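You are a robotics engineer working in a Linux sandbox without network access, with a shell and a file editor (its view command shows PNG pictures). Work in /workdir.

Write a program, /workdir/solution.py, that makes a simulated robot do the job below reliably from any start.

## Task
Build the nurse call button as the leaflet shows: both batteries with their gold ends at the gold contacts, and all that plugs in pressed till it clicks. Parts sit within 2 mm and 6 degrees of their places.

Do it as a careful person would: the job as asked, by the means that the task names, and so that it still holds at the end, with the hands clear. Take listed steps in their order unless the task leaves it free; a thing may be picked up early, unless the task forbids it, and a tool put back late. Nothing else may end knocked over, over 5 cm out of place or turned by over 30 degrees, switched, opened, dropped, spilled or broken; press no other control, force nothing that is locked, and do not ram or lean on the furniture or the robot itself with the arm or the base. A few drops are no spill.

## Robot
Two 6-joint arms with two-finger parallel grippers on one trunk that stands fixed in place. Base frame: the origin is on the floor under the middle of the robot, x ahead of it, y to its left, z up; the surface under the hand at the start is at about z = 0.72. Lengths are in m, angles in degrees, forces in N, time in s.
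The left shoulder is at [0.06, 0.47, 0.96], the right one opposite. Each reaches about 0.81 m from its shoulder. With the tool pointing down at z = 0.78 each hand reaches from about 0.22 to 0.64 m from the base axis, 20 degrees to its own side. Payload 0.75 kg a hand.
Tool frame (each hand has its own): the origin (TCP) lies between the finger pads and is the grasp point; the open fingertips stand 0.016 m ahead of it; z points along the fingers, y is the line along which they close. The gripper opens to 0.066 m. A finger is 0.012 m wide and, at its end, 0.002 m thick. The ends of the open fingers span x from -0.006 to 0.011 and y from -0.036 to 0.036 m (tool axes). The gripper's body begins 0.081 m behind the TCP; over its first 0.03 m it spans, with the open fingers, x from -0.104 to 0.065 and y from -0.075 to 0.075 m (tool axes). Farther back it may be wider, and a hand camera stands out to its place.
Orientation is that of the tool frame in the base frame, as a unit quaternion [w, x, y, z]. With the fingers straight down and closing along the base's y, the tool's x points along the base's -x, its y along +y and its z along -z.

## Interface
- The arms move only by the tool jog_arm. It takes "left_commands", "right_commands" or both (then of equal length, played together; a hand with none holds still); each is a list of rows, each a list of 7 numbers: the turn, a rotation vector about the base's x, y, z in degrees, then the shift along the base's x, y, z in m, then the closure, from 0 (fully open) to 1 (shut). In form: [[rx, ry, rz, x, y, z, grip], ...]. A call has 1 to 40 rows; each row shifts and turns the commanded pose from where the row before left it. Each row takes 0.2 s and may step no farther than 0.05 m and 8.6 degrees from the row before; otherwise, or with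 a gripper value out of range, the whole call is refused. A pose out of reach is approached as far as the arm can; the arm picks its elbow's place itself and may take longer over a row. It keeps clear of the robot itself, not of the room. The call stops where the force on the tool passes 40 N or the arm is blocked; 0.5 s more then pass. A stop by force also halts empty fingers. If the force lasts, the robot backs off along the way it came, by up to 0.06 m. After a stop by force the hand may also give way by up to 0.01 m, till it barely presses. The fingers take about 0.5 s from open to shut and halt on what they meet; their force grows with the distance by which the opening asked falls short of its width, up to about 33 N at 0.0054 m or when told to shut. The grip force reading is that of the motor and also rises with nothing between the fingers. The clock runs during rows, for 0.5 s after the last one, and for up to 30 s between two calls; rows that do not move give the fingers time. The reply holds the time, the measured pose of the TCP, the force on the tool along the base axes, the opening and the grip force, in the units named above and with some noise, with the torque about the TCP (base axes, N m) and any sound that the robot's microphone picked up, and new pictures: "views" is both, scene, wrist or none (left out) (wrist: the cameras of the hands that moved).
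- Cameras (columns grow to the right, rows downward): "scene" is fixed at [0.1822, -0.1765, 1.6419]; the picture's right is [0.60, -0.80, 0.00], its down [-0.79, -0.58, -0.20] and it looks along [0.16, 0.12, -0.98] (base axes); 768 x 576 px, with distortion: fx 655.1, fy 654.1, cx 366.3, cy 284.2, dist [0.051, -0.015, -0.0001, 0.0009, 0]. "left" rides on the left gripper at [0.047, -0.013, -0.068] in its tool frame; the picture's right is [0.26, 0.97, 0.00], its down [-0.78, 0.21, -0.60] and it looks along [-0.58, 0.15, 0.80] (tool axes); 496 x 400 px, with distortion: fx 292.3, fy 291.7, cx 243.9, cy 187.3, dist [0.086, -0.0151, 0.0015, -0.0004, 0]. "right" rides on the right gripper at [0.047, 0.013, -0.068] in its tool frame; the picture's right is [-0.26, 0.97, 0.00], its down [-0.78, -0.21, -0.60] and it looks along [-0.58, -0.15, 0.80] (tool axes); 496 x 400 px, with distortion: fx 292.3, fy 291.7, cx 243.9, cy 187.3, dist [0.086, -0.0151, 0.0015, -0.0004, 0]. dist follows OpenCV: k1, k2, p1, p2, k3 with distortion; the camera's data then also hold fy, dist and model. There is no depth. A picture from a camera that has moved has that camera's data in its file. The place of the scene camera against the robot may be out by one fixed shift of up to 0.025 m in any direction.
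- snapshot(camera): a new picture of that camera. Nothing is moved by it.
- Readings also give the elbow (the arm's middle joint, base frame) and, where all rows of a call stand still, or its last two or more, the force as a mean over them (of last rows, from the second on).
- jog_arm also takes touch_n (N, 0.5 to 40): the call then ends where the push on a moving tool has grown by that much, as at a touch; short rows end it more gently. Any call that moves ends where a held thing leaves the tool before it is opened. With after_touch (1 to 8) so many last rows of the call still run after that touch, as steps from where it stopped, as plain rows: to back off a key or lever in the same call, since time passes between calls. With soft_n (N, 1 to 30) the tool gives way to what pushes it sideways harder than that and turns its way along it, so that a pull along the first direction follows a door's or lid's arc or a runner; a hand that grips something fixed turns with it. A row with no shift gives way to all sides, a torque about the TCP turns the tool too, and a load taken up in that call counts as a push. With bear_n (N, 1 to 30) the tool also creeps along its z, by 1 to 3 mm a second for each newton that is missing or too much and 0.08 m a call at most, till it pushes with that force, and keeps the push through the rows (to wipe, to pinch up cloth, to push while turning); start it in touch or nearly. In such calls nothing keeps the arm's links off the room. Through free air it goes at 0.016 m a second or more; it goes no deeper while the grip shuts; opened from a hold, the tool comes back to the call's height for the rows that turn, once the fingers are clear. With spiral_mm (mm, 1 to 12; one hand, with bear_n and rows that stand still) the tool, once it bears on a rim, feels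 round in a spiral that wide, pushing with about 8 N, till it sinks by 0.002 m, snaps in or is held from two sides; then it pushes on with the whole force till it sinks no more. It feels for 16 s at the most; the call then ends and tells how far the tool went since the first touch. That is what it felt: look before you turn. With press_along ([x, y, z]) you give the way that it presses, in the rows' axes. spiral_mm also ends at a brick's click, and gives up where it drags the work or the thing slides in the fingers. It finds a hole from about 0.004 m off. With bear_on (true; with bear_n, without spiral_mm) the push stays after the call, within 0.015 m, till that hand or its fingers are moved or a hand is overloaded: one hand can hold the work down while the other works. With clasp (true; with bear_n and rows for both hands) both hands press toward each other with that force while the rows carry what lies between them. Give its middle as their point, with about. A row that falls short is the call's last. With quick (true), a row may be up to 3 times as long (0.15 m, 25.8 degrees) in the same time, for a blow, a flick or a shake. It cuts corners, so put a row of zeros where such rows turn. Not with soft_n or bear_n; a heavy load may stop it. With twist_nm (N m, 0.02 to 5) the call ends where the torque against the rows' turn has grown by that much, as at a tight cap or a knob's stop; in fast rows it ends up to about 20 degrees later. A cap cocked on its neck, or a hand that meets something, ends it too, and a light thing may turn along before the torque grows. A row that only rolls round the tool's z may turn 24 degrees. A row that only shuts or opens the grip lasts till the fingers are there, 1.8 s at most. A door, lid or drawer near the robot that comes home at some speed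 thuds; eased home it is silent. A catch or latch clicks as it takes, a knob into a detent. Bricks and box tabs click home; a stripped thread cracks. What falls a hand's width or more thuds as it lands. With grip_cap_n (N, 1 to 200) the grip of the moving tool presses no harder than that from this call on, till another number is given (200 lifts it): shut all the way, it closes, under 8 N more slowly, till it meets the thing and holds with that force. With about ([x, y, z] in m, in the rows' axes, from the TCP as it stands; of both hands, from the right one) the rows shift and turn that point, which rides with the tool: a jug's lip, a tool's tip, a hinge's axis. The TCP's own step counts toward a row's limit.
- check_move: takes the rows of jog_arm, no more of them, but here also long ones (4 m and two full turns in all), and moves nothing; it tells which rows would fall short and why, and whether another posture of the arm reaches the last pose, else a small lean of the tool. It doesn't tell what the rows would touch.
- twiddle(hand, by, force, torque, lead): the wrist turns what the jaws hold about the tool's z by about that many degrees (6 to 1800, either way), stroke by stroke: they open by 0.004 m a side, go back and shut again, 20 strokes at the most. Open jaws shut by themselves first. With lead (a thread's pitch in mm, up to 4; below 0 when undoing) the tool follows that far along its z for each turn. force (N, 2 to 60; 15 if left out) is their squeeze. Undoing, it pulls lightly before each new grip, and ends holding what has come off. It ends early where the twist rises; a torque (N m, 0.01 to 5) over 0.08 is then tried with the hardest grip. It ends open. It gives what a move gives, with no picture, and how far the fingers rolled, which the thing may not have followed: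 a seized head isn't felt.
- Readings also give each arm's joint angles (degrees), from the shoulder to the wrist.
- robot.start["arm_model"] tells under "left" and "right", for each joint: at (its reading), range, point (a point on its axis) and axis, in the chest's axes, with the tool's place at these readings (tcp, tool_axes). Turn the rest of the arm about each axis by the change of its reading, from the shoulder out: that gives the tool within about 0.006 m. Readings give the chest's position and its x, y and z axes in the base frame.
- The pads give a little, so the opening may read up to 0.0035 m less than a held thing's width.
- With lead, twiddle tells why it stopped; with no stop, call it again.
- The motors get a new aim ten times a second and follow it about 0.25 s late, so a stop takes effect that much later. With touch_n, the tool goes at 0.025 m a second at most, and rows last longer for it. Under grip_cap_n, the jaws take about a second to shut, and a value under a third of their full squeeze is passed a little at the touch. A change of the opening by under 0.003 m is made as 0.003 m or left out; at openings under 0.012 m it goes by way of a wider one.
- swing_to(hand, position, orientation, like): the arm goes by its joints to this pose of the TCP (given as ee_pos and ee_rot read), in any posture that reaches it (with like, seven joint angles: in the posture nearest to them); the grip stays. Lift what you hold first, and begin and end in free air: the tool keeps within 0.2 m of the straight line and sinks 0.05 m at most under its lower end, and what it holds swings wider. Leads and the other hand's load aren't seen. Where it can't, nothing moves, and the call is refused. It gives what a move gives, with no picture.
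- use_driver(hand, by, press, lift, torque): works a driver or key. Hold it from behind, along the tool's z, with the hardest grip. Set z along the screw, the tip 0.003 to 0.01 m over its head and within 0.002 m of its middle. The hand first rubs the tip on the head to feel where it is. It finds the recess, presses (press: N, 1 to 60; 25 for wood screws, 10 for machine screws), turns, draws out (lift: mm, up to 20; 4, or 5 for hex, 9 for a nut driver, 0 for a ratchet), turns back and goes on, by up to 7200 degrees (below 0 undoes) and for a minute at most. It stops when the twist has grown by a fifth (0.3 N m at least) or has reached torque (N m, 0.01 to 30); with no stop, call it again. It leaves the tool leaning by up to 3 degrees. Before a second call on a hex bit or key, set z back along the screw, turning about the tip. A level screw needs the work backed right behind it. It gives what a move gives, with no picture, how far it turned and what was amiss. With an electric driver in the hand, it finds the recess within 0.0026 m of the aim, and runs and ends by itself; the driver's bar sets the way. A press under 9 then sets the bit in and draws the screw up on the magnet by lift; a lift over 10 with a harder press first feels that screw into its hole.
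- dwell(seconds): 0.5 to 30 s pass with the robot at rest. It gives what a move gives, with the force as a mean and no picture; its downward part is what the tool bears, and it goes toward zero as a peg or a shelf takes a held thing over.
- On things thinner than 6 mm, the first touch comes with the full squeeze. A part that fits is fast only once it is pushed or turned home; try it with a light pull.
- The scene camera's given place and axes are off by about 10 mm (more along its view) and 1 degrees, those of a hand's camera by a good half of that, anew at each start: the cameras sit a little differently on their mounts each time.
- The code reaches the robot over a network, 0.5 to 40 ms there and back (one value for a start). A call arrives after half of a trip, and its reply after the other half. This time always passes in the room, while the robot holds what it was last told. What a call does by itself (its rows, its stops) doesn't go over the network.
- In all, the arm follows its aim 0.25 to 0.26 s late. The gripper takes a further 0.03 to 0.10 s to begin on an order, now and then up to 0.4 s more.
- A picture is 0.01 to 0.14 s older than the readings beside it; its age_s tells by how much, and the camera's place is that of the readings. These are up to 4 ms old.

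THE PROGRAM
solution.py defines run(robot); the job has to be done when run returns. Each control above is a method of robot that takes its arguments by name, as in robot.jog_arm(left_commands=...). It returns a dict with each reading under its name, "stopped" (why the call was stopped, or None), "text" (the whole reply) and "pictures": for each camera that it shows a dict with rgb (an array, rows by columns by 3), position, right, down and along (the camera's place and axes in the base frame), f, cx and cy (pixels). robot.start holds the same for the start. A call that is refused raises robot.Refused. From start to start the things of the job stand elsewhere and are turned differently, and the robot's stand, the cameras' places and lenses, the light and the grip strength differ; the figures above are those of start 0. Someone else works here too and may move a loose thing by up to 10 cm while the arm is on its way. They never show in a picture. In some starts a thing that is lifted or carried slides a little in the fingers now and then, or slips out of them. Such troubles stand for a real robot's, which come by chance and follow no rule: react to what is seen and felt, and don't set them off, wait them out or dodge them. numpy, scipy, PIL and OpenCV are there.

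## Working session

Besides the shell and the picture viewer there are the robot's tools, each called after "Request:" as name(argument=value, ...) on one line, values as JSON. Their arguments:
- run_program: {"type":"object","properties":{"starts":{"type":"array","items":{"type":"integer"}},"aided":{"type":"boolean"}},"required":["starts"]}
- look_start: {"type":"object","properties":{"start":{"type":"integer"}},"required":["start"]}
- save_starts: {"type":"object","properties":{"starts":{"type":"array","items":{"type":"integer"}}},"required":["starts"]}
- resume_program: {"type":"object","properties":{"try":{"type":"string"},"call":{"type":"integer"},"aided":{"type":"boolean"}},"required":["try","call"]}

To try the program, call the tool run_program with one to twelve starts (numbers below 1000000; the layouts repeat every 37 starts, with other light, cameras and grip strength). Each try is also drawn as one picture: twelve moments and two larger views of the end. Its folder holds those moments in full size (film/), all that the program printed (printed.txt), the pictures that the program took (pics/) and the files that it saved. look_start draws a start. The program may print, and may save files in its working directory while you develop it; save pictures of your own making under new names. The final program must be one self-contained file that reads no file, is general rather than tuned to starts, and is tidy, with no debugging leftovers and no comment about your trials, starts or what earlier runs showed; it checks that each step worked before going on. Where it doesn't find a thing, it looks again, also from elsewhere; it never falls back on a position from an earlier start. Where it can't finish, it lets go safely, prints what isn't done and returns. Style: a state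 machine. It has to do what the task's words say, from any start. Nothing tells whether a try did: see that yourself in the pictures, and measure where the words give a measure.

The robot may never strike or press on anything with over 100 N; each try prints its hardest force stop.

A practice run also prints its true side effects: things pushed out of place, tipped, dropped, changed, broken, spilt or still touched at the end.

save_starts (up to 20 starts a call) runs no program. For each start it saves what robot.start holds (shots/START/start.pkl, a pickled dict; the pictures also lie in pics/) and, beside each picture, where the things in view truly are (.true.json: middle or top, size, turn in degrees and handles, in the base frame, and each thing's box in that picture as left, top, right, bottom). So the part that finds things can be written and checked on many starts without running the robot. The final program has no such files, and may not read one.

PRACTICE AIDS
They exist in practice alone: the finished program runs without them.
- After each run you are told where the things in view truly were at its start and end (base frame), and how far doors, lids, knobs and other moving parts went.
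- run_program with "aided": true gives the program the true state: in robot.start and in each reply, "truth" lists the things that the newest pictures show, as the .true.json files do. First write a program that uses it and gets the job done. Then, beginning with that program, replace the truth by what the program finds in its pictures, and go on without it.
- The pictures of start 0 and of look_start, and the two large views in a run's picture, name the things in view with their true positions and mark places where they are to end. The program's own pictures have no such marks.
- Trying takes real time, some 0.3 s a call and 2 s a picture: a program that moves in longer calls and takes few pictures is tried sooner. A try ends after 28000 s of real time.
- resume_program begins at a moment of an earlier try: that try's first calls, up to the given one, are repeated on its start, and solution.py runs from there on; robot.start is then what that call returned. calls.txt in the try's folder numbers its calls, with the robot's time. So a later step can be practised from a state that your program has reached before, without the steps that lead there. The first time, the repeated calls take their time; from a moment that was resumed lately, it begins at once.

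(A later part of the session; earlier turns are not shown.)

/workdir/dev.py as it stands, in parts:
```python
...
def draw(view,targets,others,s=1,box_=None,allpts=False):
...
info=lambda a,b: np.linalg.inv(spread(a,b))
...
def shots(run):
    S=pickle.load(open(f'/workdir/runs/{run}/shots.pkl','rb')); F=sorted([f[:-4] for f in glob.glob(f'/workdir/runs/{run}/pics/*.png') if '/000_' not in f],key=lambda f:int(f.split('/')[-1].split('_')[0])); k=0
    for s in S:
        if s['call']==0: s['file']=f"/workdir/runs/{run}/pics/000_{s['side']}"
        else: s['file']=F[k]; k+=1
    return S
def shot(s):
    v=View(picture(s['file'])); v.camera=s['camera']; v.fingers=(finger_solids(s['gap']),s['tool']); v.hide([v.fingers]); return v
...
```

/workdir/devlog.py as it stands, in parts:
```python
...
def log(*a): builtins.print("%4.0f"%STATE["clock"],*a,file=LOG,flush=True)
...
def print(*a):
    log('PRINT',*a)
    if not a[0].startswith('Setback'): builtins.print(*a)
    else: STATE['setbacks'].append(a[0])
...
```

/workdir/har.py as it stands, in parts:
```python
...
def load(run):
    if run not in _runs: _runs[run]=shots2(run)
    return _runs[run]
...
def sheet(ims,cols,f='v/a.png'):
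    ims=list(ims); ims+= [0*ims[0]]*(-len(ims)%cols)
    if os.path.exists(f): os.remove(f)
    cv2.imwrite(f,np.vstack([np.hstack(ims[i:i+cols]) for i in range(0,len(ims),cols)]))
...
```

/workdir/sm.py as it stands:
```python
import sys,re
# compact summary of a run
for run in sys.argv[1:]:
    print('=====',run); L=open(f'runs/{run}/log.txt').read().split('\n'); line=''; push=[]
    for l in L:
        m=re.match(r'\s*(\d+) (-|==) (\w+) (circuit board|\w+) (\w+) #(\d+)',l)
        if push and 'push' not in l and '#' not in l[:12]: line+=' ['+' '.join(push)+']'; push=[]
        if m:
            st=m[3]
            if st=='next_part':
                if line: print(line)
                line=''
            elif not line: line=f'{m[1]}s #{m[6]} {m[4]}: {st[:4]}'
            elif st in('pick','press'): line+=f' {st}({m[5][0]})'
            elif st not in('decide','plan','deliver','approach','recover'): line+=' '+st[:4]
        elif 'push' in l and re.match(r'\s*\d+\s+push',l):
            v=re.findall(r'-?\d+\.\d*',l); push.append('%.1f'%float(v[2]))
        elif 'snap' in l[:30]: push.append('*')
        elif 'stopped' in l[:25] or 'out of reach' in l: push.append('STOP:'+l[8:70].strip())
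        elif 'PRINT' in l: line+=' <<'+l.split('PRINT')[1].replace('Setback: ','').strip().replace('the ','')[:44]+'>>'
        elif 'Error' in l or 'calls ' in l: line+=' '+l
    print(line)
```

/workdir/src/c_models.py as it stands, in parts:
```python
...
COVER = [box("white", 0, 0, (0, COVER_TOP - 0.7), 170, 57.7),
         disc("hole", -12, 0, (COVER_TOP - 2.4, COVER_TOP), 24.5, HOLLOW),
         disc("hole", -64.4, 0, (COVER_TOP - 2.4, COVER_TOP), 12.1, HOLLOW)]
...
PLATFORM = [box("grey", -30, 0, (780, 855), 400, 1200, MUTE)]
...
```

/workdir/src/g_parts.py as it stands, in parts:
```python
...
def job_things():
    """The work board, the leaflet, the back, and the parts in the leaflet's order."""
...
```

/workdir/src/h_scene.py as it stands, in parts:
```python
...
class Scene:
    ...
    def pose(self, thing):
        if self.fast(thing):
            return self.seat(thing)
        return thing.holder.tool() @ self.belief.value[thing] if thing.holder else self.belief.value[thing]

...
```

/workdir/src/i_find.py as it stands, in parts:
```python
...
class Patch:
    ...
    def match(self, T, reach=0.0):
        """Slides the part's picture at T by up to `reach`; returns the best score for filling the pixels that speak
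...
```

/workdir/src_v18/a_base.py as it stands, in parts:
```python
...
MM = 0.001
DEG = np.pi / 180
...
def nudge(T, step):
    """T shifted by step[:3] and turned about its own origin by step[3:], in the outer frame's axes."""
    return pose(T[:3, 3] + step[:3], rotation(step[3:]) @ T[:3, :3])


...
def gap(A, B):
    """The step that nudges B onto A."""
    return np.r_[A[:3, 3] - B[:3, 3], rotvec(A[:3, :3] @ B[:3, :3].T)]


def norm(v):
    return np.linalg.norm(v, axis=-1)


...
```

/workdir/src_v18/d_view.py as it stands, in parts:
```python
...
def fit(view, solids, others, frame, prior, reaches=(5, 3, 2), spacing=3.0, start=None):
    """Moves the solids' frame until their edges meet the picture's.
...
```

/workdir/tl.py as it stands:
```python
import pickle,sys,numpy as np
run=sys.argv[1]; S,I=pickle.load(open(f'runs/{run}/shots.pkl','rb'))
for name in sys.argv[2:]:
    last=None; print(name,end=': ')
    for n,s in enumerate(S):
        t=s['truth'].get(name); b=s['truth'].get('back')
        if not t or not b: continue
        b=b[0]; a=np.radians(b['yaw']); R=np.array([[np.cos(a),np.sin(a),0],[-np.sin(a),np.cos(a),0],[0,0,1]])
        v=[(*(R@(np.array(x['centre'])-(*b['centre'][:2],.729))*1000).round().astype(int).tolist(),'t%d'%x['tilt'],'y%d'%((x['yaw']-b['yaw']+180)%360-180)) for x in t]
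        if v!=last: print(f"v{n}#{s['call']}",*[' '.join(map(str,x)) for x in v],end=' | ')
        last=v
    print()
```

```bash
cd /workdir; cp -r src src_v19; python sm.py 036_start3 036_start32 036_start25 | cut -c1-900
```

```text
===== 036_start3
106s #19 cover: sear exam
122s #21 buzzer: sear exam
165s #28 circuit board: exam pick(l) inse [5.3 5.1] [-0.6 -1.1 -1.1] chec
239s #74 radio: sear
284s #82 buzzer: exam pick(l) inse [5.7 5.1 4.6 2.6 2.2 2.1] inse put_ set_ [4.4 4.4] exam
380s #131 circuit board: insp exam <<circuit board is not where it was.>>
409s #140 circuit board: sear exam pick(l) [STOP:#160 stopped in row 3 (left hand): the held thing left the too] <<part slipped out of left hand.>>
478s #161 circuit board: exam pick(l) set_ [STOP:#181 stopped in row 18 (left hand): the held thing left the to] <<part slipped out of left hand.>>
534s #182 circuit board: exam pick(l) inse [-0.2 -0.3 -0.6] chec
601s #217 buzzer: exam pick(l) set_ [0.8 0.7] exam pick(l) set_ [0.8 0.7] exam pick(l) inse [8.4 7.8] [7.1 7.1] [7.1 7.0 6.1 * 1.8 1.9] chec
803s #318 lamp: exam pick(l) set_ [2.1 2.5] exam pick(l) inse [7.2 7.7] [7.9 8.3] [7.4 7.3 5.1 * 0.2 0.6] chec
916s #396 radio: exam pick(l) set_ [2.1 1.0] exam pick(r) inse [4.9 4.7] [5.0 4.8 4.3 1.8 * -0.8 -0.5] chec
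1048s #468 switch: exam pick(r) inse [4.8 3.7 2.5 * -0.7 -0.7] chec
1116s #512 battery: exam pick(r) inse [4.3 3.2 2.2 * -1.2 -1.2] chec
1165s #546 battery: exam pick(r) inse <<battery cannot be lined up with its place.>> inse [4.1 3.2 2.3 * -1.5 -1.5] chec
1244s #603 circuit board: insp
1250s #605 buzzer: insp
1254s #607 lamp: insp
1257s #609 radio: insp
1260s #611 switch: insp
1263s #613 battery: insp
1274s #619 battery: insp
1277s #621 cover: exam pick(r) inse <<cover cannot be lined up with its place.>> inse <<cover cannot be lined up with its place.>> inse <<cover cannot be lined up with its place.>> put_ <<there is no place to set cover down.>> put_ <<there is no place to set cover down.>> put_ <<there is no place to set cover down.>> put_ <<there is no place to set cover down.>> put_ <<there is no place to set cover down.>> put_ <<there is no place to set cover down.>> put_ <<there is no place to set cover down.>> put_ <<there is no place to set cover down.>> put_ <<there is no place to set cover down.>> put_ <<there is no place to set cover down.>> put_ <<there is no place to set cover down.>> put_ <<there is no place to set cover down.>> put_ <<there is no place to set cover down.>> put_ <<there is no place to set cover down.>> put_ <<there is no place to set cover down.>> put_ <<there is no place to s
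===== 036_start32
96s #19 cover: sear exam
131s #27 radio: sear <<radio is nowhere to be seen.>>
185s #34 circuit board: exam pick(l) inse [-0.0 -0.1 0.2] chec
247s #73 buzzer: exam pick(l) inse [6.3 6.2 3.9 3.3 2.9 3.0] inse [4.6 4.3 1.8 1.6 1.4 2.2] inse put_ set_ [2.7 3.0] exam <<buzzer is not where it was.>>
361s #142 circuit board: insp exam <<circuit board is not where it was.>>
385s #151 circuit board: sear
444s #158 circuit board: exam pick(l) set_ [0.9 0.4] exam pick(l) inse [1.5 -0.9 -0.9] chec
592s #230 buzzer: exam pick(l) set_ [1.2 1.0] exam pick(l) inse [7.1 10.6] [6.8 5.9 3.8 2.3 * -0.4 0.6] chec
707s #292 lamp: exam pick(l) inse [6.0 4.7 3.9 1.8 * -1.1 -0.2] chec
752s #325 radio: sear exam <<radio is not where it was.>>
829s #342 radio: sear
839s #345 radio: exam pick(l) set_ [0.9 0.6] exam pick(r) inse [4.4 3.7 2.4 0.8 * 0.6 0.1] chec
991s #411 switch: exam pick(l) set_ [0.3 1.1] exam pick(r) <<switch is not where it was.>>
1058s #442 switch: exam pick(r) <<switch is not where it was.>>
1109s #455 switch: exam pick(r) <<switch is not where it was.>>
1144s #464 switch: exam pick(r) inse [6.4 5.7 3.7 * 1.1 1.2] chec
1232s #509 battery: exam pick(r) inse [3.6 3.2 0.6 0.4 0.4 0.3 0.2 0.4 0.3] chec press(r) [3.5 * 1.3 0.2] chec
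1304s #560 battery: exam pick(r) inse [3.9 -0.4 * -2.3 -2.3] chec
1364s #594 circuit board: insp
1366s #596 buzzer: insp
1368s #598 lamp: insp
1371s #600 radio: insp
1373s #602 switch: insp
1376s #604 battery: insp
1378s #606 battery: insp
1380s #608 cover: exam pick(r) inse [1.2 0.9 0.3 0.1 -0.6 -1.0 -1.2 -1.6 -1.4] chec press(r) [4.1 3.8 3.6 3.6 3.5 * 2.8 2.9] chec
1484s #673 lens: exam pick(r) set_ [-1.1 -0.9] exam pick(l) inse [-0.0 -0.0 -0.3 -0.4 -0.9 1.1] inse [2.0 -3.9 -6.7 -5.3] inse [3.0 -3.9 -4.5 -4.1] <<lens does not go in.>> set_ [-2.1 -6.2] exam
1642s #778 cover: insp
1648s #780 lens: exam pick(l) inse [4.6 -0.1 -0.7 -0.9 -1.1 -0.4] inse [3.1 -4.4 -3.8] inse [0.5 -3.8 -4.0 -3.4] <<lens does not go in.>> set_ [-1.4 -3.7] exam
1751s #857 cover: insp
1757s #859 lens: exam pick(l) inse [0.9 -0.4 -0.4 -0.5 -0.7 1.5] inse [0.6 -2.0 -2.3 -2.5 -3.0 -3.4] chec insp press(l) [2.4 1.5 0.8 * 0.0 0.9] chec
1851s #929 key: exam pick(r) inse [1.8 0.5 -0.2 * -0.7 -0.6] chec
1932s #969 key: fini <<The call button is built.>> 1940 calls 970 pics 223 real 3205 cpu 398 setbacks 9
===== 036_start25
102s #19 cover: sear exam
116s #21 buzzer: sear
143s #23 lamp: sear exam <<lamp is not where it was.>>
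214s #34 circuit board: exam pick(l) inse [0.4 0.4 0.3] chec
281s #73 buzzer: exam pick(l) inse [4.8 3.7 2.0 * -1.2 0.1] chec
369s #114 lamp: sear exam pick(l) inse [4.8 2.2 1.7 * -1.8 -1.8] chec
430s #145 radio: exam pick(r) set_ [0.2 0.3] exam pick(l) set_ [2.9 2.9] exam pick(l) inse [5.9 6.2 5.1 5.0 3.6 2.1] inse <<radio cannot be lined up with its place.>> put_ set_ [-1.6 -3.1] exam pick(l) inse [5.7 5.0 3.8 * -0.1 -0.2] chec
720s #299 switch: exam pick(l) inse [5.3 5.3 5.3 5.2 4.9] inse [5.4 5.4 5.3 5.3 5.3] inse [5.7 5.5 4.5 2.9 * 0.1 -0.0] chec
812s #367 battery: exam pick(r) set_ [-0.6 -0.6] exam pick(r) inse [3.9 3.4 2.4 2.0 1.7 1.4 1.1 0.5 0.8] chec press(r) [3.6 * -1.2 -1.2] chec
961s #457 battery: exam pick(r) inse [5.8 4.9 4.0 1.6 * 0.3 0.6] chec
1004s #491 circuit board: insp
1007s #493 buzzer: insp
1009s #495 lamp: insp
1011s #497 radio: insp pick(l) <<fingers do not get round radio.>>
1047s #522 radio: insp pick(l) <<fingers do not get round radio.>>
1095s #550 radio: insp pick(l) <<fingers do not get round radio.>>
1142s #578 radio: insp
1155s #581 switch: insp
1157s #583 battery: insp
1159s #585 battery: insp
1161s #587 cover: exam pick(l) <<fingers do not get round cover.>>
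1196s #608 cover: exam pick(l) inse [7.3 6.8 6.7 6.5 6.6] inse [2.3 1.1 0.5 0.5 0.5 0.5 0.5 0.5 0.5] chec press(l) [3.1 2.9 2.7 2.6 * 1.4 1.9] chec
1300s #695 lens: exam pick(r) set_ [-0.2 -0.2] exam pick(l) inse [0.4 0.2 0.2 0.1 0.2 0.2] chec press(l) [1.5 * 0.2 0.7] chec
1423s #774 key: exam pick(r) set_ [0.6 0.5] exam pick(l) inse [1.2 * -0.4 -0.3] chec
1543s #834 key: fini <<The call button is built.>> 1550 calls 835 pics 168 real 2661 cpu 315 setbacks 6
```

```bash
cd /workdir && awk '$1>=284 && $1<=385' runs/036_start3/log.txt | grep -v "work board\| back " | cut -c1-190 | head -60; python tl.py 036_start3 "circuit board" buzzer | cut -c1-900
```

```text
 284    v24 circuit board ok 38/45 s1.0 [-0.  -0.2  0.2] [0.1 0.3 0. ]
 284     id129 buzzer [24] merit 1.73 odd 0.00 sure 1 U[-110.7  -67.9    5.6] tilt 1 yaw 90 | err [ 0.3  0.1 -0.4] tilt 0 yaw 138 1.1s
 284     id130 radio [24] merit 1.19 odd 0.00 sure 0 U[-284.6 -158.8    4.9] tilt 1 yaw 112 | err [-0.6 -0.8 -1.1] tilt 0 yaw -68 1.2s
 284     id131 switch [24] merit -0.82 odd 0.25 sure 0 U[-104.6  -94.    28.7] tilt 32 yaw 106 | err [-129.6  -40.    21.7] tilt 0 yaw 101 1.7s
 284     id132 lamp [24] merit -0.07 odd 0.00 sure 0 U[-297.8 -102.4    6. ] tilt 1 yaw 91 | err [-254.8 -153.4   -1. ] tilt 0 yaw 37 1.4s
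 284     id133 lamp [24] merit -0.61 odd 0.15 sure 0 U[ -51.7 -186.5    2.7] tilt 90 yaw -85 | err [  -8.7 -237.5   -4.3] tilt 0 yaw 37 1.5s
 284     id134 lamp [24] merit -0.65 odd 0.15 sure 0 U[ -64.8 -185.9    1.4] tilt 89 yaw -89 | err [ -21.8 -236.9   -5.6] tilt 0 yaw 37 1.4s
 284 == next_part radio left #82 cpu 155   
 284 - examine buzzer left #82 cpu 155   
 296    v25 circuit board ok 92/131 s3.5 [-0.6  0.6  0.2] [ 0.  -1.2  0.1]
 296     id135 buzzer [25] merit 1.34 odd 0.00 sure 1 U[-110.8  -67.4    6.3] tilt 0 yaw 90 | err [0.2 0.6 0.3] tilt 0 yaw 138 1.1s
 296    v25 buzzer ok 35/47 s0.6 [-0.   0.   0.4] [-0.1  0.2 -0. ]
 296     id136 switch [25] merit -0.03 odd 0.00 sure 1 U[ -75.1 -215.1   -2.3] tilt 0 yaw 179 | err [-100.1 -161.1   -9.3] tilt 0 yaw 101 1.7s
 296     id137 switch [25] merit -0.74 odd 0.15 sure 0 U[-56.  -90.1  34.1] tilt 92 yaw -176 | err [-81.  -36.1  27.1] tilt 0 yaw 101 1.4s
 296     id138 switch [25] merit -0.50 odd 0.30 sure 0 U[-110.4  -41.1    7.6] tilt 72 yaw 161 | err [-135.4   12.9    0.6] tilt 0 yaw 101 1.6s
 296     id139 lamp [25] none 0.0s
 296     id140 lamp [25] none 0.0s
 296     id141 lamp [25] merit -0.66 odd 0.30 sure 0 U[ -64.1 -193.8    8.3] tilt 56 yaw 135 | err [ -21.1 -244.8    1.3] tilt 0 yaw 37 1.4s
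 296 - decide buzzer left #84 cpu 163 U[-110.8  -67.4    6.5] tilt 1 yaw 90 | err [0.2 0.6 0.5] tilt 0 yaw 138 [ 97.2 -11.6   1.1  -0. ] 
 296 - plan buzzer left #84 cpu 163   
 296    plan lw16:26>27 cost 5.5 0.6s
 296 - pick buzzer left #84 cpu 164   
 306    v26 circuit board ok 93/146 s2.0 [-0.3  0.3  0. ] [-0.1 -0.4  0.1]
 306    v26 buzzer ok 42/46 s0.4 [0.1 0.1 0.1] [-0.   0.1 -0. ]
 307    v27 circuit board ok 42/57 s5.0 [-0.4  0.8 -0.9] [-0.3 -0.1  0.1]
 307    v27 buzzer ok 48/56 s1.1 [ 0.1 -0.5  0.4] [ 0.1 -0.3 -0. ]
 310    settle [ 2.1 -1.  -0.3] -> [ 0.1 -0.9  0.2] [ 0.5 -0.5  0.1] 3
 313    settle [ 0.9 -3.2  2.6] -> [ 0.4 -0.   0.7] [ 0.6 -0.1 -0. ] 1
 317 - deliver buzzer left #95 cpu 164 U[-109.4  -68.2   37.1] tilt 1 yaw -60 | err [-0.4  0.8  1.1] tilt 0 yaw 135  [0.  0.  0.7] [ 0.4  0.2 -0. ]
 317    v28 circuit board ok 100/149 s1.8 [-0.3  0.3  0.2] [ 0.1 -0.3 -0.1]
 317    v28 buzzer ok 32/35 s1.4 [-0.3 -0.3 -1.5] [-0.4  0.3 -0.1]
 317    plan held>28 cost 3.7 0.1s
 317 - approach buzzer left #96 cpu 165   [-1.1  0.2  1.8] [ 0.2 -0.2 -0. ]
 327    v29 circuit board ok 185/223 s1.5 [ 0.1 -0.3  0.1] [-0.   0.   0.1]
 327    v29 buzzer ok 36/37 s1.0 [-0.1 -0.4  0.2] [-0.2  0.5  0.1]
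 327 - insert buzzer left #99 cpu 165   [-0.7  0.3  1.8] [-0.3 -0.2 -0.3]
 328    v30 circuit board ok 188/221 s1.6 [ 0.3 -0.2  0.3] [-0.  -0.   0.1]
 328    v30 buzzer ok 30/37 s0.8 [0.1 0.2 0.3] [ 0.6 -0.  -0.1]
 332    settle [-0.2 -1.1 -4.1] -> [-0.   0.5 -0. ] [-0.2  0.4  0.2] 4
 334      push 4 [0.2 0.3 5.7] [ 0.1 -0.5 -0.2] F [-6.3  6.7  3.9] gap 14.9
 335      push 8 [-0.8  1.1  5.1] [ 0.1 -0.3 -0.3] F [-5.7  3.6  6.6] gap 14.9
 336      push 12 [-0.7  1.2  4.6] [ 0.1 -0.3 -0.3] F [ 4.1 -4.7  9.2] gap 14.9
 338      push 16 [-1.1  2.2  2.6] [ 0.7 -0.4 -0.5] F [  8.4 -10.   11.1] gap 14.5
 339      push 19 [-1.1  2.4  2.2] [ 0.8 -0.5 -0.6] F [ 7.5 -8.8 15.7] gap 14.5
 341      push None [-1.3  2.5  2.1] [ 0.8 -0.6 -0.5] F [ 2.3 -3.   0.2] gap 14.5
 341    v31 circuit board ok 175/209 s1.2 [-0.2  0.5  0.3] [0.  0.1 0. ]
 341    v31 buzzer ok 21/34 s1.0 [-0.1  0.3  0.6] [-0.4  0.2  0.1]
 341 - insert buzzer left #113 cpu 166   [-0.7  0.2  0.8] [-0.4 -0.4 -0.4]
 343    v32 circuit board BAD 35/218 s1.4 [-0.2 -0.2  0. ] [-0.   0.  -0.2]
 343    v32 buzzer ok 20/34 s0.7 [ 0.1 -0.   0.4] [-0.3  0.1  0.1]
 343 - put_away buzzer left #115 cpu 166   [-0.4  0.1  0.5] [-0.5 -0.2 -0.5]
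 343 - set_down buzzer left #115 cpu 166   [-0.4  0.1  0.5] [-0.5 -0.2 -0.5]
 350    v33 buzzer ok 22/33 s1.0 [ 0.2  0.  -0.8] [ 0.   0.2 -0. ]
 353    settle [-0.3 -3.3 -8. ] -> [-0.9 -0.9 -0.5] [-0.3  0.2  0.5] 3
 354      push 2 [2.3 0.9 4.4] [ 0.3 -0.7 -0.6] F [-0.7  3.4  8.8] gap 14.5
 356      push None [1.8 1.2 4.4] [-0.6 -0.1  0.5] F [ 6.7 -5.8  2.6] gap 14.5
 361 - examine buzzer left #125 cpu 167   
 365     id142 buzzer [34] merit 1.25 odd 0.15 sure 1 U[-215.9  -10.     8.1] tilt 90 yaw 66 | err [-0.9  1.  -1.9] tilt 90 yaw -114 2.5s
 373    v35 circuit board BAD 4/149 s0.3 [-0.1 -0.  -0. ] [ 0.  0. -0.]
 380     id143 buzzer [34, 35, 36] merit 1.41 odd 0.15 sure 1 U[-215.9  -10.4   10.1] tilt 90 yaw -114 | err [-0.9  0.6  0.1] tilt 90 yaw -114 3.0s
circuit board: v2#8 -185 35 12 t0 y0 | v17#51 -184 34 41 t0 y-1 | v18#53 -27 -5 44 t1 y-1 | v19#55 -30 0 23 t1 y0 | v20#70 -29 0 14 t0 y0 | v31#113 -30 0 14 t0 y0 | v32#115 -30 0 22 t10 y0 | v33#117 -217 -22 4 t0 y-135 | v34#127 -213 -23 4 t0 y-137 | v49#180 -213 -24 35 t1 y-137 | v50#186 -197 -107 4 t0 y137 | v53#195 -195 -106 35 t0 y137 | v54#198 -31 -1 42 t2 y0 | v55#200 -27 -2 24 t1 y0 | v56#213 -29 0 14 t0 y0 | v77#296 -30 0 14 t0 y0 | v90#396 -29 0 14 t0 y0 | v150#662 -29 2 18 t4 y-3 | v153#680 -29 1 14 t0 y0 | 
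buzzer: v2#8 -111 -68 6 t0 y138 | v28#96 -109 -69 36 t0 y135 | v29#99 -43 -1 49 t2 y31 | v30#101 -41 0 30 t3 y30 | v31#113 -42 -1 20 t12 y29 | v32#115 -42 -1 28 t12 y29 | v33#117 -213 -17 20 t16 y-105 | v34#127 -215 -11 10 t90 y-114 | v46#165 -216 -10 10 t90 y-114 | v49#180 -216 -12 41 t91 y-117 | v50#186 -165 -97 6 t180 y-25 | v56#213 -165 -98 6 t180 y-25 | v57#217 -165 -97 6 t180 y-25 | v63#238 -166 -97 37 t177 y-25 | v64#240 -254 -115 20 t115 y-89 | v65#252 -248 -113 8 t90 y-73 | v70#267 -247 -115 36 t90 y-74 | v71#269 -251 -113 23 t23 y48 | v72#277 -252 -110 6 t0 y50 | v75#292 -251 -109 38 t0 y50 | v76#294 -40 0 49 t4 y-160 | v77#296 -42 -1 25 t8 y-161 | v78#318 -41 0 18 t3 y-162 | v90#396 -40 0 19 t1 y-170 | v106#468 -40 0 18 t1 y-169 | v115#512 -40 0 20 t1 y-167 | v134#603 -39 0 20 t1 y-167 | v149#648 -40 0 19 t1 y-167 | v150#662 -39 3 24 t5 y-170 | v153#680 -40 0 20 t1 y-167 | 
```

```bash
cd /workdir && awk '$1>=265 && $1<=340' runs/036_start32/log.txt | grep -v "work board\| back " | cut -c1-190 | head -60; python tl.py 036_start32 "circuit board" buzzer | cut -c1-900
```

```text
 265     id114 buzzer [24, 25, 26] merit 1.42 odd 0.00 sure 1 U[-161.2  -55.4    6.4] tilt 1 yaw 89 | err [-0.2 -0.4  0.4] tilt 0 yaw -172 4.5s
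 265    v26 buzzer ok 55/62 s0.6 [ 0.   0.1 -0.2] [-0.4  0.1 -0.2]
 265     id115 switch [24] merit 1.50 odd 0.00 sure 1 U[-191.3  -49.6    6.8] tilt 0 yaw 90 | err [-1.3 -0.6 -0.2] tilt 0 yaw 0 1.8s
 265     id116 radio [24] none 0.0s
 265     id117 radio [24] none 0.0s
 265     id118 radio [24] none 0.0s
 265 - decide buzzer left #79 cpu 137 U[-161.3  -55.4    6.3] tilt 1 yaw 89 | err [-0.3 -0.4  0.3] tilt 0 yaw -172 [133.4 -12.2   1.2  -0. ] 
 265 - plan buzzer left #79 cpu 137   
 265    plan lw16:27>27 cost 8.9 0.5s
 265 - pick buzzer left #79 cpu 138   
 275    v27 buzzer ok 35/46 s1.4 [-0.3 -0.   0.9] [-0.1  0.1  0. ]
 276    v28 buzzer ok 45/58 s1.2 [ 0.1 -0.2  0.8] [-0.3 -0.1 -0.1]
 280    settle [ 1.6 -1.2  0.7] -> [ 0.3 -0.8  0.5] [-0.4  0.1  0.5] 4
 285    settle [0.8 0.9 2.9] -> [-0.2  0.2 -0.5] [-0.   0.1  0.3] 4
 289 - deliver buzzer left #94 cpu 139 U[-162.1  -55.2   36.4] tilt 1 yaw 148 | err [-1.1 -0.2  0.4] tilt 0 yaw -173  [-0.  -0.   0.6] [ 0.   0.4 -0. ]
 289    v29 buzzer ok 36/38 s0.9 [ 0.  -0.3  1. ] [ 0.4 -0.1  0.2]
 289    plan held>27 cost 7.9 0.2s
 289 - approach buzzer left #95 cpu 139   [ 0.7 -0.2 -0.1] [-0.   0.1 -0.2]
 300    v30 circuit board ok 203/232 s1.4 [-0.   0.2 -0.4] [ 0.1 -0.2  0. ]
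 300    v30 buzzer ok 35/37 s1.0 [-0.1 -0.  -0.8] [ 0.  -0.1 -0. ]
 300 - insert buzzer left #98 cpu 139   [ 0.3 -0.1  0.5] [-0.   0.2 -0.1]
 302    v31 circuit board ok 262/291 s1.1 [ 0.2 -0.1 -0.2] [-0.1 -0.3 -0. ]
 302    v31 buzzer ok 29/37 s0.3 [ 0.1 -0.1  0.2] [-0.1 -0.1 -0. ]
 305    settle [ 3.4 -2.3  0.8] -> [ 0.1 -0.   1.6] [0.6 0.1 0.5] 3
 306      push 4 [ 0.7 -0.5  6.3] [-0.9 -0.3 -0.5] F [-0.4 -0.2  6. ] gap 14.5
 307      push 8 [-0.6  0.8  6.2] [0.4 0.1 0. ] F [-5.   6.2  6.7] gap 14.5
 308      push 12 [-1.6  1.5  3.9] [0.1 0.2 0. ] F [12.2 -9.6  7. ] gap 14.5
 310      push 16 [-2.2  2.   3.3] [0.2 0.5 0.3] F [ 2.1 -0.7 12.6] gap 14.5
 311      push 19 [-2.2  2.1  2.9] [0.1 0.4 0.4] F [ 5.5 -3.8 16. ] gap 14.5
 314      push None [-2.   2.7  3. ] [-0.3  0.4  0.2] F [ 2.9 -4.5  0.5] gap 14.5
 314    v32 circuit board ok 238/271 s1.8 [-0.5  1.3 -0.2] [-0.  -0.1 -0. ]
 314    v32 buzzer ok 23/38 s1.0 [-0.4  0.1 -0.2] [-0.2 -0.3  0. ]
 314 - insert buzzer left #111 cpu 140   [-0.  -0.   0.4] [-0.1  0.7 -0.1]
 315    v33 circuit board ok 233/272 s0.5 [-0.1 -0.1 -0. ] [ 0.  -0.1  0.1]
 315    v33 buzzer ok 26/36 s1.6 [ 0.2 -0.1 -1.4] [-0.2 -0.2 -0. ]
 322    settle [ 1.2 -1.3  0.2] -> [-0.2  0.  -0.3] [0.4 0.3 0.3] 7
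 323      push 4 [-0.1 -0.1  4.6] [-0.5 -0.3 -0.2] F [-9.   6.7  5.7] gap 14.5
 324      push 8 [-1.4  0.9  4.3] [ 0.3  0.5 -0.1] F [-5.5  7.   5.1] gap 14.5
 326      push 12 [-1.2  0.8  1.8] [ 0.2  0.  -0. ] F [ 8.7 -7.8 10. ] gap 14.5
 327      push 16 [-1.3  0.9  1.6] [-0.1  0.2  0.4] F [ 6.2 -4.  12.8] gap 14.5
 328      push 19 [-1.4  0.9  1.4] [-0.2  0.3  0.5] F [-2.   2.4 15.4] gap 14.5
 331      push None [-1.6  1.2  2.2] [0.1 0.7 0.3] F [-4.9  4.5  0.4] gap 14.5
 331    v34 circuit board ok 250/285 s0.8 [-0.4  0.3 -0.1] [ 0.  -0.1 -0. ]
 331    v34 buzzer ok 27/38 s1.0 [-0.1 -0.2 -0.5] [-0.2 -0.1  0. ]
 331 - insert buzzer left #128 cpu 141   [-0.7  0.2  2.1] [-0.3  1.1 -0.3]
 332    v35 circuit board BAD 21/248 s1.1 [-0.3 -0.  -0. ] [-0.  0.  0.]
 332    v35 buzzer ok 25/37 s0.8 [-0.  -0.  -0.7] [-0.2 -0.1 -0. ]
 332 - put_away buzzer left #130 cpu 141   [-1.1  0.2  2.7] [-0.4  1.3 -0.3]
 332 - set_down buzzer left #130 cpu 141   [-1.1  0.2  2.7] [-0.4  1.3 -0.3]
 340    v36 buzzer BAD 18/41 s6.1 [-2.2 -0.  -2.3] [-0.4 -0.5  0.1]
 340    v36 buzzer BAD 49/51 s6.6 [-4.4  1.7  1.4] [ 6.9 17.9  3.1]
circuit board: v2#8 -185 35 12 t0 y0 | v19#56 -184 36 39 t0 y1 | v20#58 -30 -5 40 t1 y0 | v21#60 -28 -2 21 t0 y0 | v22#69 -28 0 14 t0 y0 | v23#73 -29 0 14 t0 y0 | v31#100 -28 0 14 t0 y0 | v32#111 -30 0 14 t0 y0 | v34#128 -30 0 14 t1 y0 | v35#130 -29 3 23 t9 y2 | v36#132 -265 -62 15 t17 y-179 | v37#141 -265 -62 4 t0 y-179 | v50#175 -265 -64 35 t1 y-179 | v51#177 -167 -129 18 t1 y119 | v52#185 -167 -127 4 t0 y119 | v57#205 -166 -126 35 t0 y119 | v58#208 -34 1 38 t1 y0 | v59#210 -31 0 20 t3 y1 | v60#226 -29 0 14 t0 y0 | v105#411 -29 1 14 t0 y0 | v127#509 -29 -1 14 t0 y0 | v134#542 -29 0 14 t0 y0 | v146#594 -30 0 14 t0 y0 | v162#655 -29 0 14 t0 y0 | v165#673 -29 1 14 t0 y0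 | v179#746 -29 0 15 t1 y0 | v180#748 -29 0 14 t0 y0 | v196#844 -28 0 14 t0 y0 | v207#893 -29 0 14 t0 y0 | 
buzzer: v2#8 -161 -56 6 t0 y-172 | v23#73 -161 -55 6 t0 y-172 | v29#95 -161 -55 36 t0 y-173 | v30#98 -39 -2 47 t1 y-81 | v31#100 -41 -3 24 t1 y-81 | v32#111 -41 -1 20 t14 y-80 | v33#113 -42 -1 26 t14 y-81 | v34#128 -42 -1 21 t14 y-80 | v35#130 -41 1 30 t15 y-81 | v36#132 -255 -64 25 t11 y99 | v37#141 -211 8 8 t90 y-128 | v60#226 -211 7 8 t90 y-128 | v67#247 -209 9 38 t90 y-130 | v68#249 -246 -131 22 t25 y-173 | v69#258 -247 -129 6 t0 y-174 | v72#273 -248 -131 37 t0 y-174 | v73#275 -40 -2 48 t1 y51 | v74#277 -40 -2 25 t1 y51 | v75#292 -40 0 18 t0 y52 | v82#325 -40 0 18 t0 y55 | v105#411 -40 1 18 t1 y53 | v127#509 -40 -1 18 t1 y54 | v134#542 -40 0 18 t1 y53 | v146#594 -41 0 18 t1 y53 | v162#655 -40 0 18 t1 y54 | v165#673 -40 1 18 t0 y54 | v179#746 -40 0 19 t1 y54 | v180#748 -40 0 18 t0 y54 | v182#765 -40 -1 18 t0 y54 | v192#810 -40 0 18 t0 y53 | v196#844 -39 0 18 t0 y53 | v207#893 -40 0 18
```

```bash
cd /workdir && cat > t45.py <<'EOF'
import re,sys,glob,pickle,numpy as np
np.set_printoptions(precision=1,suppress=True,linewidth=200)
# radial / tangential drift of the fingertips during pushes
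rows=[]
for run in sorted(sum([glob.glob(f'runs/{a}_*') for a in sys.argv[1].split(',')],[])):
    S,_=pickle.load(open(run+'/shots.pkl','rb')); st=None; cur=[]; snap=False
    for l in open(run+'/log.txt'):
        m=re.match(r'\s*(\d+) (-|==) (\w+) (circuit board|\w+) (\w+) #(\d+)',l)
        if m: st=m.groups()[2:5]
        m=re.match(r'\s*\d+\s+v(\d+) ',l)
        if m: v=int(m[1])
        if 'snap' in l[:30]: snap=True
        m=re.match(r'\s*\d+\s+push (\w+) (.*)',l)
        if m:
            x=[float(a) for a in re.findall(r'-?\d+\.\d*',m[2])]; cur.append(x[:3])
            if m[1]=='None':
                T=S[v]['tool']; sh=np.array([.06,.47 if st[2]=='left' else -.47]); r=T[:2,3]-sh; d=np.linalg.norm(r); r/=d; c=np.array(cur)
                rows.append((run[5:],*st,d,np.degrees(np.arccos(-T[2,2])),c[:,:2]@r,c[:,:2]@(-r[1],r[0]),c[:,2],snap)); cur=[]; snap=False
if len(sys.argv)>2:
  for r in rows:
    if r[1]==sys.argv[2] and r[2] in sys.argv[3:] and len(r[6])>2: print(r[0][9:],r[2][:3],r[3][0],'%.2f %2.0f'%r[4:6],'r',r[6][:-1],'z',r[8][:-1],'*'*r[9])
for st in ('insert','press'):
  for lo,hi in ((0,12),(12,22),(22,60)):
    L=[r for r in rows if r[1]==st and r[2] in('buzzer','lamp','radio','switch','lens','key') and lo<=r[5]<hi and len(r[6])>2]
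    if L: print(st,lo,hi,len(L),'snap',sum(r[9] for r in L),'radial',*['%.1f±%.1f'%(np.mean(x),np.std(x)) for k in range(1,6) for x in [[r[6][k]-r[6][0] for r in L if len(r[6])>k+1]] if len(x)>1],'| tang',*['%.1f±%.1f'%(np.mean(x),np.std(x)) for k in range(1,6) for x in [[r[7][k]-r[7][0] for r in L if len(r[6])>k+1]] if len(x)>1])
EOF
python t45.py 036 insert buzzer lamp radio switch
```

```text
1 lam r 0.60  9 r [ 0.6 -1.6 -2.1 -2.9 -2.3] z [5.7 5.2 4.8 2.6 1.4] 
1 swi r 0.56  8 r [ 0.6  1.4  1.7  1.7  0.4  0.2  0.2  0.3 -0. ] z [ 5.5  2.4  0.   0.1  4.4  4.2  2.7  1.5 -1.3] *
14 buz r 0.58 18 r [ 1.5  1.2  0.  -0.6 -0.6 -0.4 -0.6] z [ 6.3  5.7  5.5  5.4  4.8  2.4 -0.5] *
14 lam r 0.59 19 r [ 0.8 -0.  -0.1 -0.  -0.3] z [6.3 5.6 4.9 2.9 0. ] *
16 lam l 0.62 18 r [-0.5 -0.6 -0.4 -0.5 -0.4  0.8  0.7  0.7  0.4 -0.2] z [ 6.1  3.7  1.6 -1.7 -1.5  6.4  5.8  4.4  3.6  0.5] *
16 swi r 0.57  9 r [ 1.4  1.2 -0.1 -1.1 -1.7 -1.9 -2.9] z [6.2 5.6 6.2 5.4 4.9 4.6 0. ] *
18 buz l 0.56 20 r [-1.3 -1.  -0.8 -0.6 -1.3] z [ 2.8  2.8  2.5  1.6 -2.2] 
25 rad l 0.63 17 r [ 0.2 -1.7 -1.8 -2.  -2.9] z [5.9 6.2 5.1 5.  3.6] 
25 swi l 0.61  8 r [ 0.4 -0.9 -1.1 -1.6 -1.7  0.1 -1.4 -1.9 -1.8 -1.   0.4 -0.3 -0.5 -0.7 -0.4 -0.4 -0.8 -1.1 -1.  -1.5] z [ 5.7  5.   3.8 -0.1 -0.2  5.3  5.3  5.3  5.2  4.9  5.4  5.4  5.3  5.3  5.3  5.7  5.5  4.5  2.9  0.1] *
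3 buz l 0.64 28 r [-0.1 -1.3 -1.3 -2.3 -2.5] z [5.7 5.1 4.6 2.6 2.2] 
3 rad r 0.60 17 r [-1.3 -1.1  0.1 -0.2 -0.2 -0.6 -0.8] z [ 4.9  4.7  5.   4.8  4.3  1.8 -0.8] *
32 buz l 0.67 26 r [ 0.9 -1.  -2.2 -3.  -3. ] z [6.3 6.2 3.9 3.3 2.9] 
32 buz l 0.67 26 r [-0.  -1.6 -1.4 -1.6 -1.6] z [4.6 4.3 1.8 1.6 1.4] 
32 buz l 0.67 27 r [ 1.6  0.9  0.8 -1.1 -1.3 -1.1 -1.6] z [ 7.1 10.6  6.8  5.9  3.8  2.3 -0.4] *
32 lam l 0.65 27 r [ 0.1 -0.1 -0.2 -0.  -0.4] z [ 6.   4.7  3.9  1.8 -1.1] *
32 rad r 0.65 36 r [0.5 0.6 0.3 0.5 0.2] z [4.4 3.7 2.4 0.8 0.6] *
34 buz r 0.64 27 r [ 0.8 -0.3 -0.4 -0.7 -0.8] z [6.8 6.3 5.7 3.9 1.2] *
34 lam r 0.66 27 r [ 0.2 -0.4 -0.8 -2.2 -2.3] z [4.8 4.6 4.3 1.3 0.8] 
34 lam r 0.66 27 r [ 1.4  1.4 -1.7 -1.8 -2.  -1.7 -1.9] z [ 5.6  5.5  2.4  0.9 -0.3 -0.8 -0.9] 
34 rad r 0.61 12 r [-0.4 -1.2 -1.3 -1.1 -0.9] z [ 3.8  3.1  3.   1.4 -2.2] *
5 rad l 0.59  7 r [1.1 1.1 0.3 0.7 1.1 1.1 0.4 0.9 2.3 2.5 2.8 2.7] z [6.8 6.7 6.7 6.6 6.4 6.3 6.5 7.1 7.2 7.1 6.7 6.6] 
5 rad l 0.59  9 r [ 0.5 -2.  -2.1 -2.1 -2.2] z [5.5 6.1 4.9 2.9 0.3] *
7 buz l 0.65 26 r [ 1.3  1.4  0.4 -1.4 -1.3 -1.6 -1.6] z [ 5.7  5.6  5.5  4.8  3.8  1.8 -0.9] *
7 lam l 0.64 21 r [-0.   0.3  0.3  0.3  0.4 -2.6 -1.9 -1.5 -4.8] z [ 3.4 -2.  -4.5 -4.6  1.8 -3.6 -3.6 -3.6 -9.9] 
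7 rad l 0.67 36 r [ 0.  -1.3 -1.8 -1.8 -1.9] z [5.1 5.1 3.6 3.2 2.2] 
7 swi l 0.66 28 r [ 0.9  0.4  0.4  1.1  0.9  0.9 -0.6 -0.4 -0.5 -0.4] z [6.1 4.9 3.4 1.4 1.9 6.3 6.3 4.5 3.5 3.6] *
9 lam r 0.63 19 r [-0.3 -1.3 -1.6 -2.  -1.9] z [6.  5.7 4.6 3.  0.4] *
9 rad r 0.58  9 r [ 0.3 -0.3 -0.4 -0.6 -0.7] z [5.5 5.3 5.1 4.7 4.3] 
9 rad r 0.58  9 r [ 0.8 -0.  -0.2 -0.3 -0.4] z [4.6 4.4 4.2 3.8 1.4] *
insert 0 12 10 snap 6 radial -0.5±1.3 -0.8±1.4 -1.0±1.6 -1.2±1.4 -1.0±1.4 | tang -0.0±0.2 0.1±0.4 0.1±0.7 0.2±0.8 0.4±1.3
insert 12 22 10 snap 7 radial -0.4±0.7 -0.4±1.0 -0.5±1.1 -0.7±1.2 -0.4±1.5 | tang -0.6±1.0 -0.6±1.0 -0.6±1.1 -0.7±1.1 -1.2±1.4
insert 22 60 18 snap 7 radial -0.6±1.4 -0.8±1.4 -1.1±1.7 -1.1±1.7 -1.6±1.5 | tang 0.0±0.7 -0.0±0.9 0.1±0.8 0.1±0.9 -0.1±1.0
press 0 12 5 snap 1 radial -1.1±0.3 -1.4±0.3 -1.6±0.3 -1.4±0.3 -1.4±0.7 | tang 0.2±0.1 0.4±0.4 0.4±0.7 0.3±0.6 0.6±0.5
```

```bash
cd /workdir && awk '$1>=1277 && $1<=1365' runs/036_start3/log.txt | grep -v "work board\| back \| id[0-9]" | cut -c1-170 | head -48; python tl.py 036_start3 cover back | cut -c1-700; grep -h "settle" runs/036_*/log.txt | awk '{n[$NF]++} END {for (k in n) printf "%s:%s ", k, n[k]}'
```

```text
1277    v143 circuit board ok 69/86 s1.3 [-0.3  0.2 -0. ] [-0.  0. -0.]
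1277    v143 battery ok 66/108 s1.5 [-0.1  0.9 -0. ] [-0.2 -0.   0.3]
1277 - decide battery right #621 cpu 361 U[ 52.2 -12.6  16. ] tilt 0 yaw 0 | err [-0.8  0.4 -0. ] tilt 14 yaw 1 [ 0.8 -0.   0.2  0.3] 
1277 == next_part battery right #621 cpu 361   
1277 - examine cover right #621 cpu 361   
1280    v144 circuit board ok 27/27 s0.8 [-0.1 -0.1 -0.1] [-0.  -0.1 -0. ]
1280    v144 cover ok 202/203 s0.3 [-0.  -0.   0.1] [-0.1 -0.  -0. ]
1280 - decide cover right #623 cpu 363 U[  -0.9 -119.6   13.2] tilt 1 yaw 0 | err [ 0.1 -0.6  0.2] tilt 0 yaw 0 [119.6  -4.9   0.9   0. ] 
1280 - plan cover right #623 cpu 363   
1280    plan rw58:17>18 cost 2.7 0.2s
1280 - pick cover right #623 cpu 363   
1290    v145 cover ok 158/163 s1.6 [ 0.1  0.8 -0.5] [ 0.5 -0.3  0. ]
1292    v146 cover ok 143/147 s2.0 [-0.2  0.2  0.3] [ 0.   0.8 -0. ]
1298    settle [4.1 5.8 0.1] -> [0.9 1.6 1.3] [ 0.1  0.  -0.3] 6
1306    settle [0.  0.9 2. ] -> [0.1 0.7 0.6] [-0.3  0.6 -0.2] 7
1310 - deliver cover right #643 cpu 363 U[   0.2 -122.5   41.2] tilt 1 yaw 0 | err [-0.8 -0.5 -0.8] tilt 1 yaw 0  [ 1.4  0.  -0.1] [ 0.1 -0.1  0. ]
1310    v147 cover BAD 74/151 s0.7 [-0.  -0.2 -0.1] [ 0.1  0.1 -0.3]
1310    v147 cover ok 82/154 s5.2 [-0.2  5.8 -0.5] [13.8  0.8  2.3]
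1310    plan held>5 cost 6.1 0.4s
1310 - approach cover right #644 cpu 365   [1.8 0.8 5.4] [ 1.5 13.7 -2. ]
1316    v148 cover ok 78/153 s0.7 [-0.   0.2  0.2] [ 0.1  0.4 -0. ]
1316 - insert cover right #646 cpu 365   [1.9 0.8 5.2] [ 1.8 13.8 -2. ]
1318    v149 cover ok 82/153 s3.7 [-0.1  0.9  1. ] [2.  0.1 0. ]
1330    settle [ 2.9  0.3 -0.5] -> [3.8 1.8 3.2] [ 0.3 -0.1 -0.4] 12
1330 PRINT Setback: the cover cannot be lined up with its place.
1330 - recover cover right #660 cpu 366   [2.3 0.8 4.8] [ 2.  15.6 -1.9]
1332 - deliver cover right #661 cpu 366 U[ 2.9 -5.4 47.4] tilt 0 yaw 0 | err [-0.1 -0.4 -4.6] tilt 4 yaw -2  [2.3 0.8 4.8] [ 2.  15.6 -1.9]
1332    v150 cover BAD 60/157 s10.5 [-0.3  2.1  2.2] [ 5.8 -0.1  0.2]
1332    v150 cover ok 107/154 s3.0 [ 0.1 -1.7  4. ] [-4.4 -1.3 -2.5]
1332    plan held>7 cost 5.7 0.4s
1332 - approach cover right #662 cpu 367   [ 2.1 -0.  -0.5] [ 0.2 11.3  0.2]
1334    v151 cover ok 122/154 s0.1 [-0.  0.  0.] [-0. -0. -0.]
1334 - insert cover right #664 cpu 367   [ 2.1 -0.1 -0.5] [ 0.2 11.3  0.2]
1336    v152 cover ok 128/154 s0.3 [-0.  -0.1 -0. ] [ 0.1 -0.1  0. ]
1348    settle [-0.   1.3 -3.7] -> [2.3 3.2 4.5] [0.  0.2 0.1] 12
1348 PRINT Setback: the cover cannot be lined up with its place.
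1348 - recover cover right #678 cpu 368   [ 2.1 -0.1 -0.5] [ 0.1 11.3  0.2]
1349 - deliver cover right #679 cpu 368 U[ 2.7 -1.5 50.1] tilt 1 yaw -0 | err [-0.3 -1.5 -0.9] tilt 1 yaw 0  [ 2.1 -0.1 -0.5] [ 0.1 11.3  0.2]
1349    v153 cover ok 125/154 s0.1 [ 0.  0. -0.] [-0. -0. -0.]
1349    plan held>7 cost 6.0 0.4s
1349 - approach cover right #680 cpu 368   [ 2.1 -0.1 -0.4] [ 0.1 11.3  0.2]
1351    v154 cover ok 123/154 s0.2 [-0.   0.1  0. ] [-0.   0.1 -0. ]
1351 - insert cover right #682 cpu 369   [ 2.1 -0.1 -0.5] [ 0.1 11.3  0.2]
1353    v155 cover ok 132/153 s0.3 [-0.   0.1 -0. ] [-0.   0.1 -0. ]
1365    settle [ 0.5 -0.7 -0.2] -> [3.7 3.  5. ] [ 0.2 -0.4 -0.3] 12
1365 PRINT Setback: the cover cannot be lined up with its place.
1365 - recover cover right #696 cpu 369   [ 2.2 -0.1 -0.5] [ 0.2 11.2  0.3]
cover: v2#8 0 -120 13 t0 y0 | v31#113 0 -119 13 t0 y0 | v56#213 0 -120 13 t0 y0 | v57#217 0 -119 13 t0 y0 | v78#318 -1 -120 13 t0 y0 | v90#396 -1 -121 13 t0 y0 | v106#468 -1 -120 13 t0 y0 | v115#512 -1 -119 13 t0 y0 | v146#627 -1 -119 14 t1 y0 | v147#644 1 -122 42 t1 y0 | v148#646 4 -1 63 t13 y-3 | v149#648 2 -2 40 t10 y-3 | v150#662 3 -5 52 t4 y-2 | v151#664 4 1 61 t0 y-1 | v152#666 1 2 41 t1 y0 | v153#680 3 0 51 t1 y0 | v154#682 1 -1 62 t1 y0 | v155#684 0 1 38 t1 y-1 | v156#698 5 -3 48 t0 y0 | v157#700 4 -2 61 t1 y0 | v160#703 4 -2 62 t1 y0 | v166#709 4 -2 63 t1 y0 | v168#711 4 -1 63 t1 y0 | v173#716 4 -1 64 t1 y0 | 
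back: v2#8 0 0 10 t0 y0 | 
0:18 1:118 2:138 3:98 4:81 5:63 6:41 7:25 8:17 9:21 10:7 11:9 12:8 
```

```bash
cd /workdir && python - <<'EOF'
from har import *
S,I=load('036_start3')
for n in (146,147,149,152,155): print(n,S[n]['joints']/DEG)
ims=[]
for n in (146,147,150,155):
    v=shot(S[n]); P=S[n]['poses']; th=job_things()
    ims.append(draw(v,[(COVER,P[10])],[(th[i].solids,T) for i,T in P.items() if i!=10]+[v.fingers]))
sheet(ims,2)
EOF
grep -E "^ *(68[3-9]|69[0-6])\b" runs/036_start3/calls.txt | cut -c1-200 | head -5
```

```text
146 [ 44.96  40.34  87.79  22.    41.89 119.03]
147 [ 44.84  38.84  87.5   22.54  43.08 119.12]
149 [ 40.17  63.27  36.59   6.46  76.58 129.11]
152 [ 38.88  63.39  36.97   9.29  75.36 124.83]
155 [ 38.97  63.61  37.26   9.46  74.62 125.02]
683 1353.2 s jog_arm
684 1353.2 s snapshot
685 1354.4 s jog_arm
686 1355.3 s jog_arm
687 1356.3 s jog_arm
```

View /workdir/v/a.png

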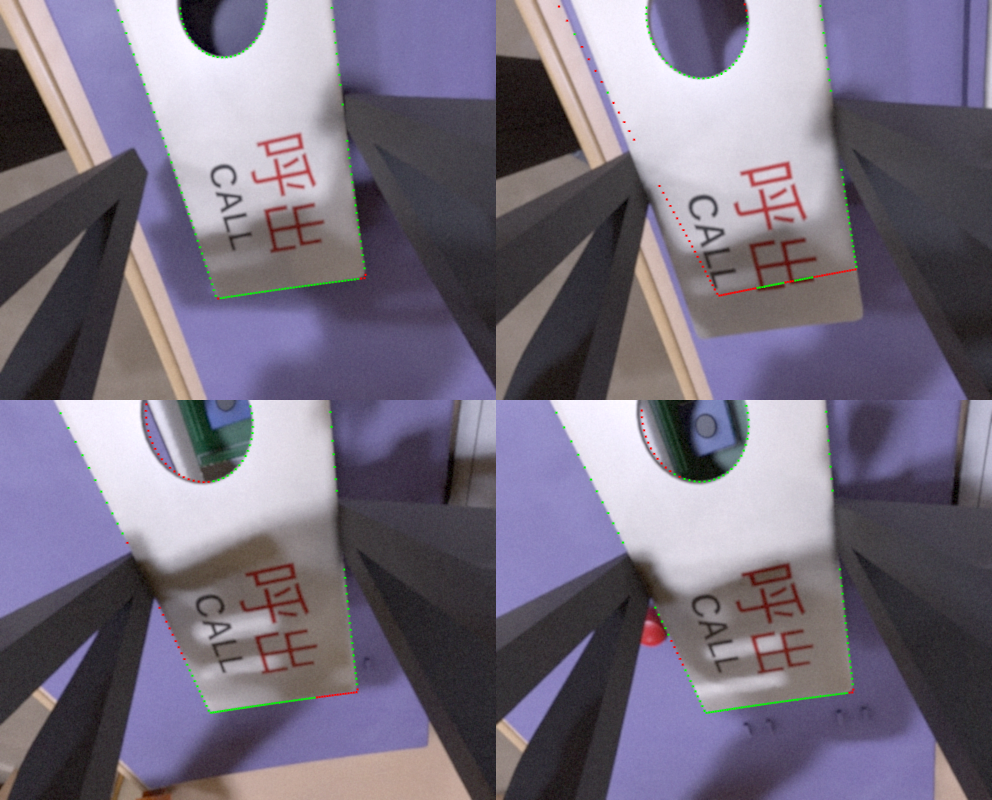

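```bash
cd /workdir && python - <<'EOF'
from har import *
S,I=load('036_start3'); th=job_things()
s=S[147]; v=shot(s); P=s['poses']; others=[(th[i].solids,T) for i,T in P.items() if i!=10]+[v.fingers]+[(PLATFORM,pose())]
T0=P[10]; step=np.r_[np.array([-0.2,5.8,-0.5])*MM,np.array([13.8,.8,2.3])*DEG]; T1=nudge(T0,-step)
ims=[draw(v,[(COVER,T1)],others)]
f=fit(v,COVER,others,T1,info(3,3),(24,14,8,5,3,2)); print(f.found,f.expected,gap(f.frame,T1)/np.r_[[MM]*3,[DEG]*3]); ims.append(draw(v,[(COVER,f.frame)],others))
sheet(ims,2)
EOF
```

```text
74 151 [-0.03 -0.18 -0.16  0.1   0.12 -0.32]
```

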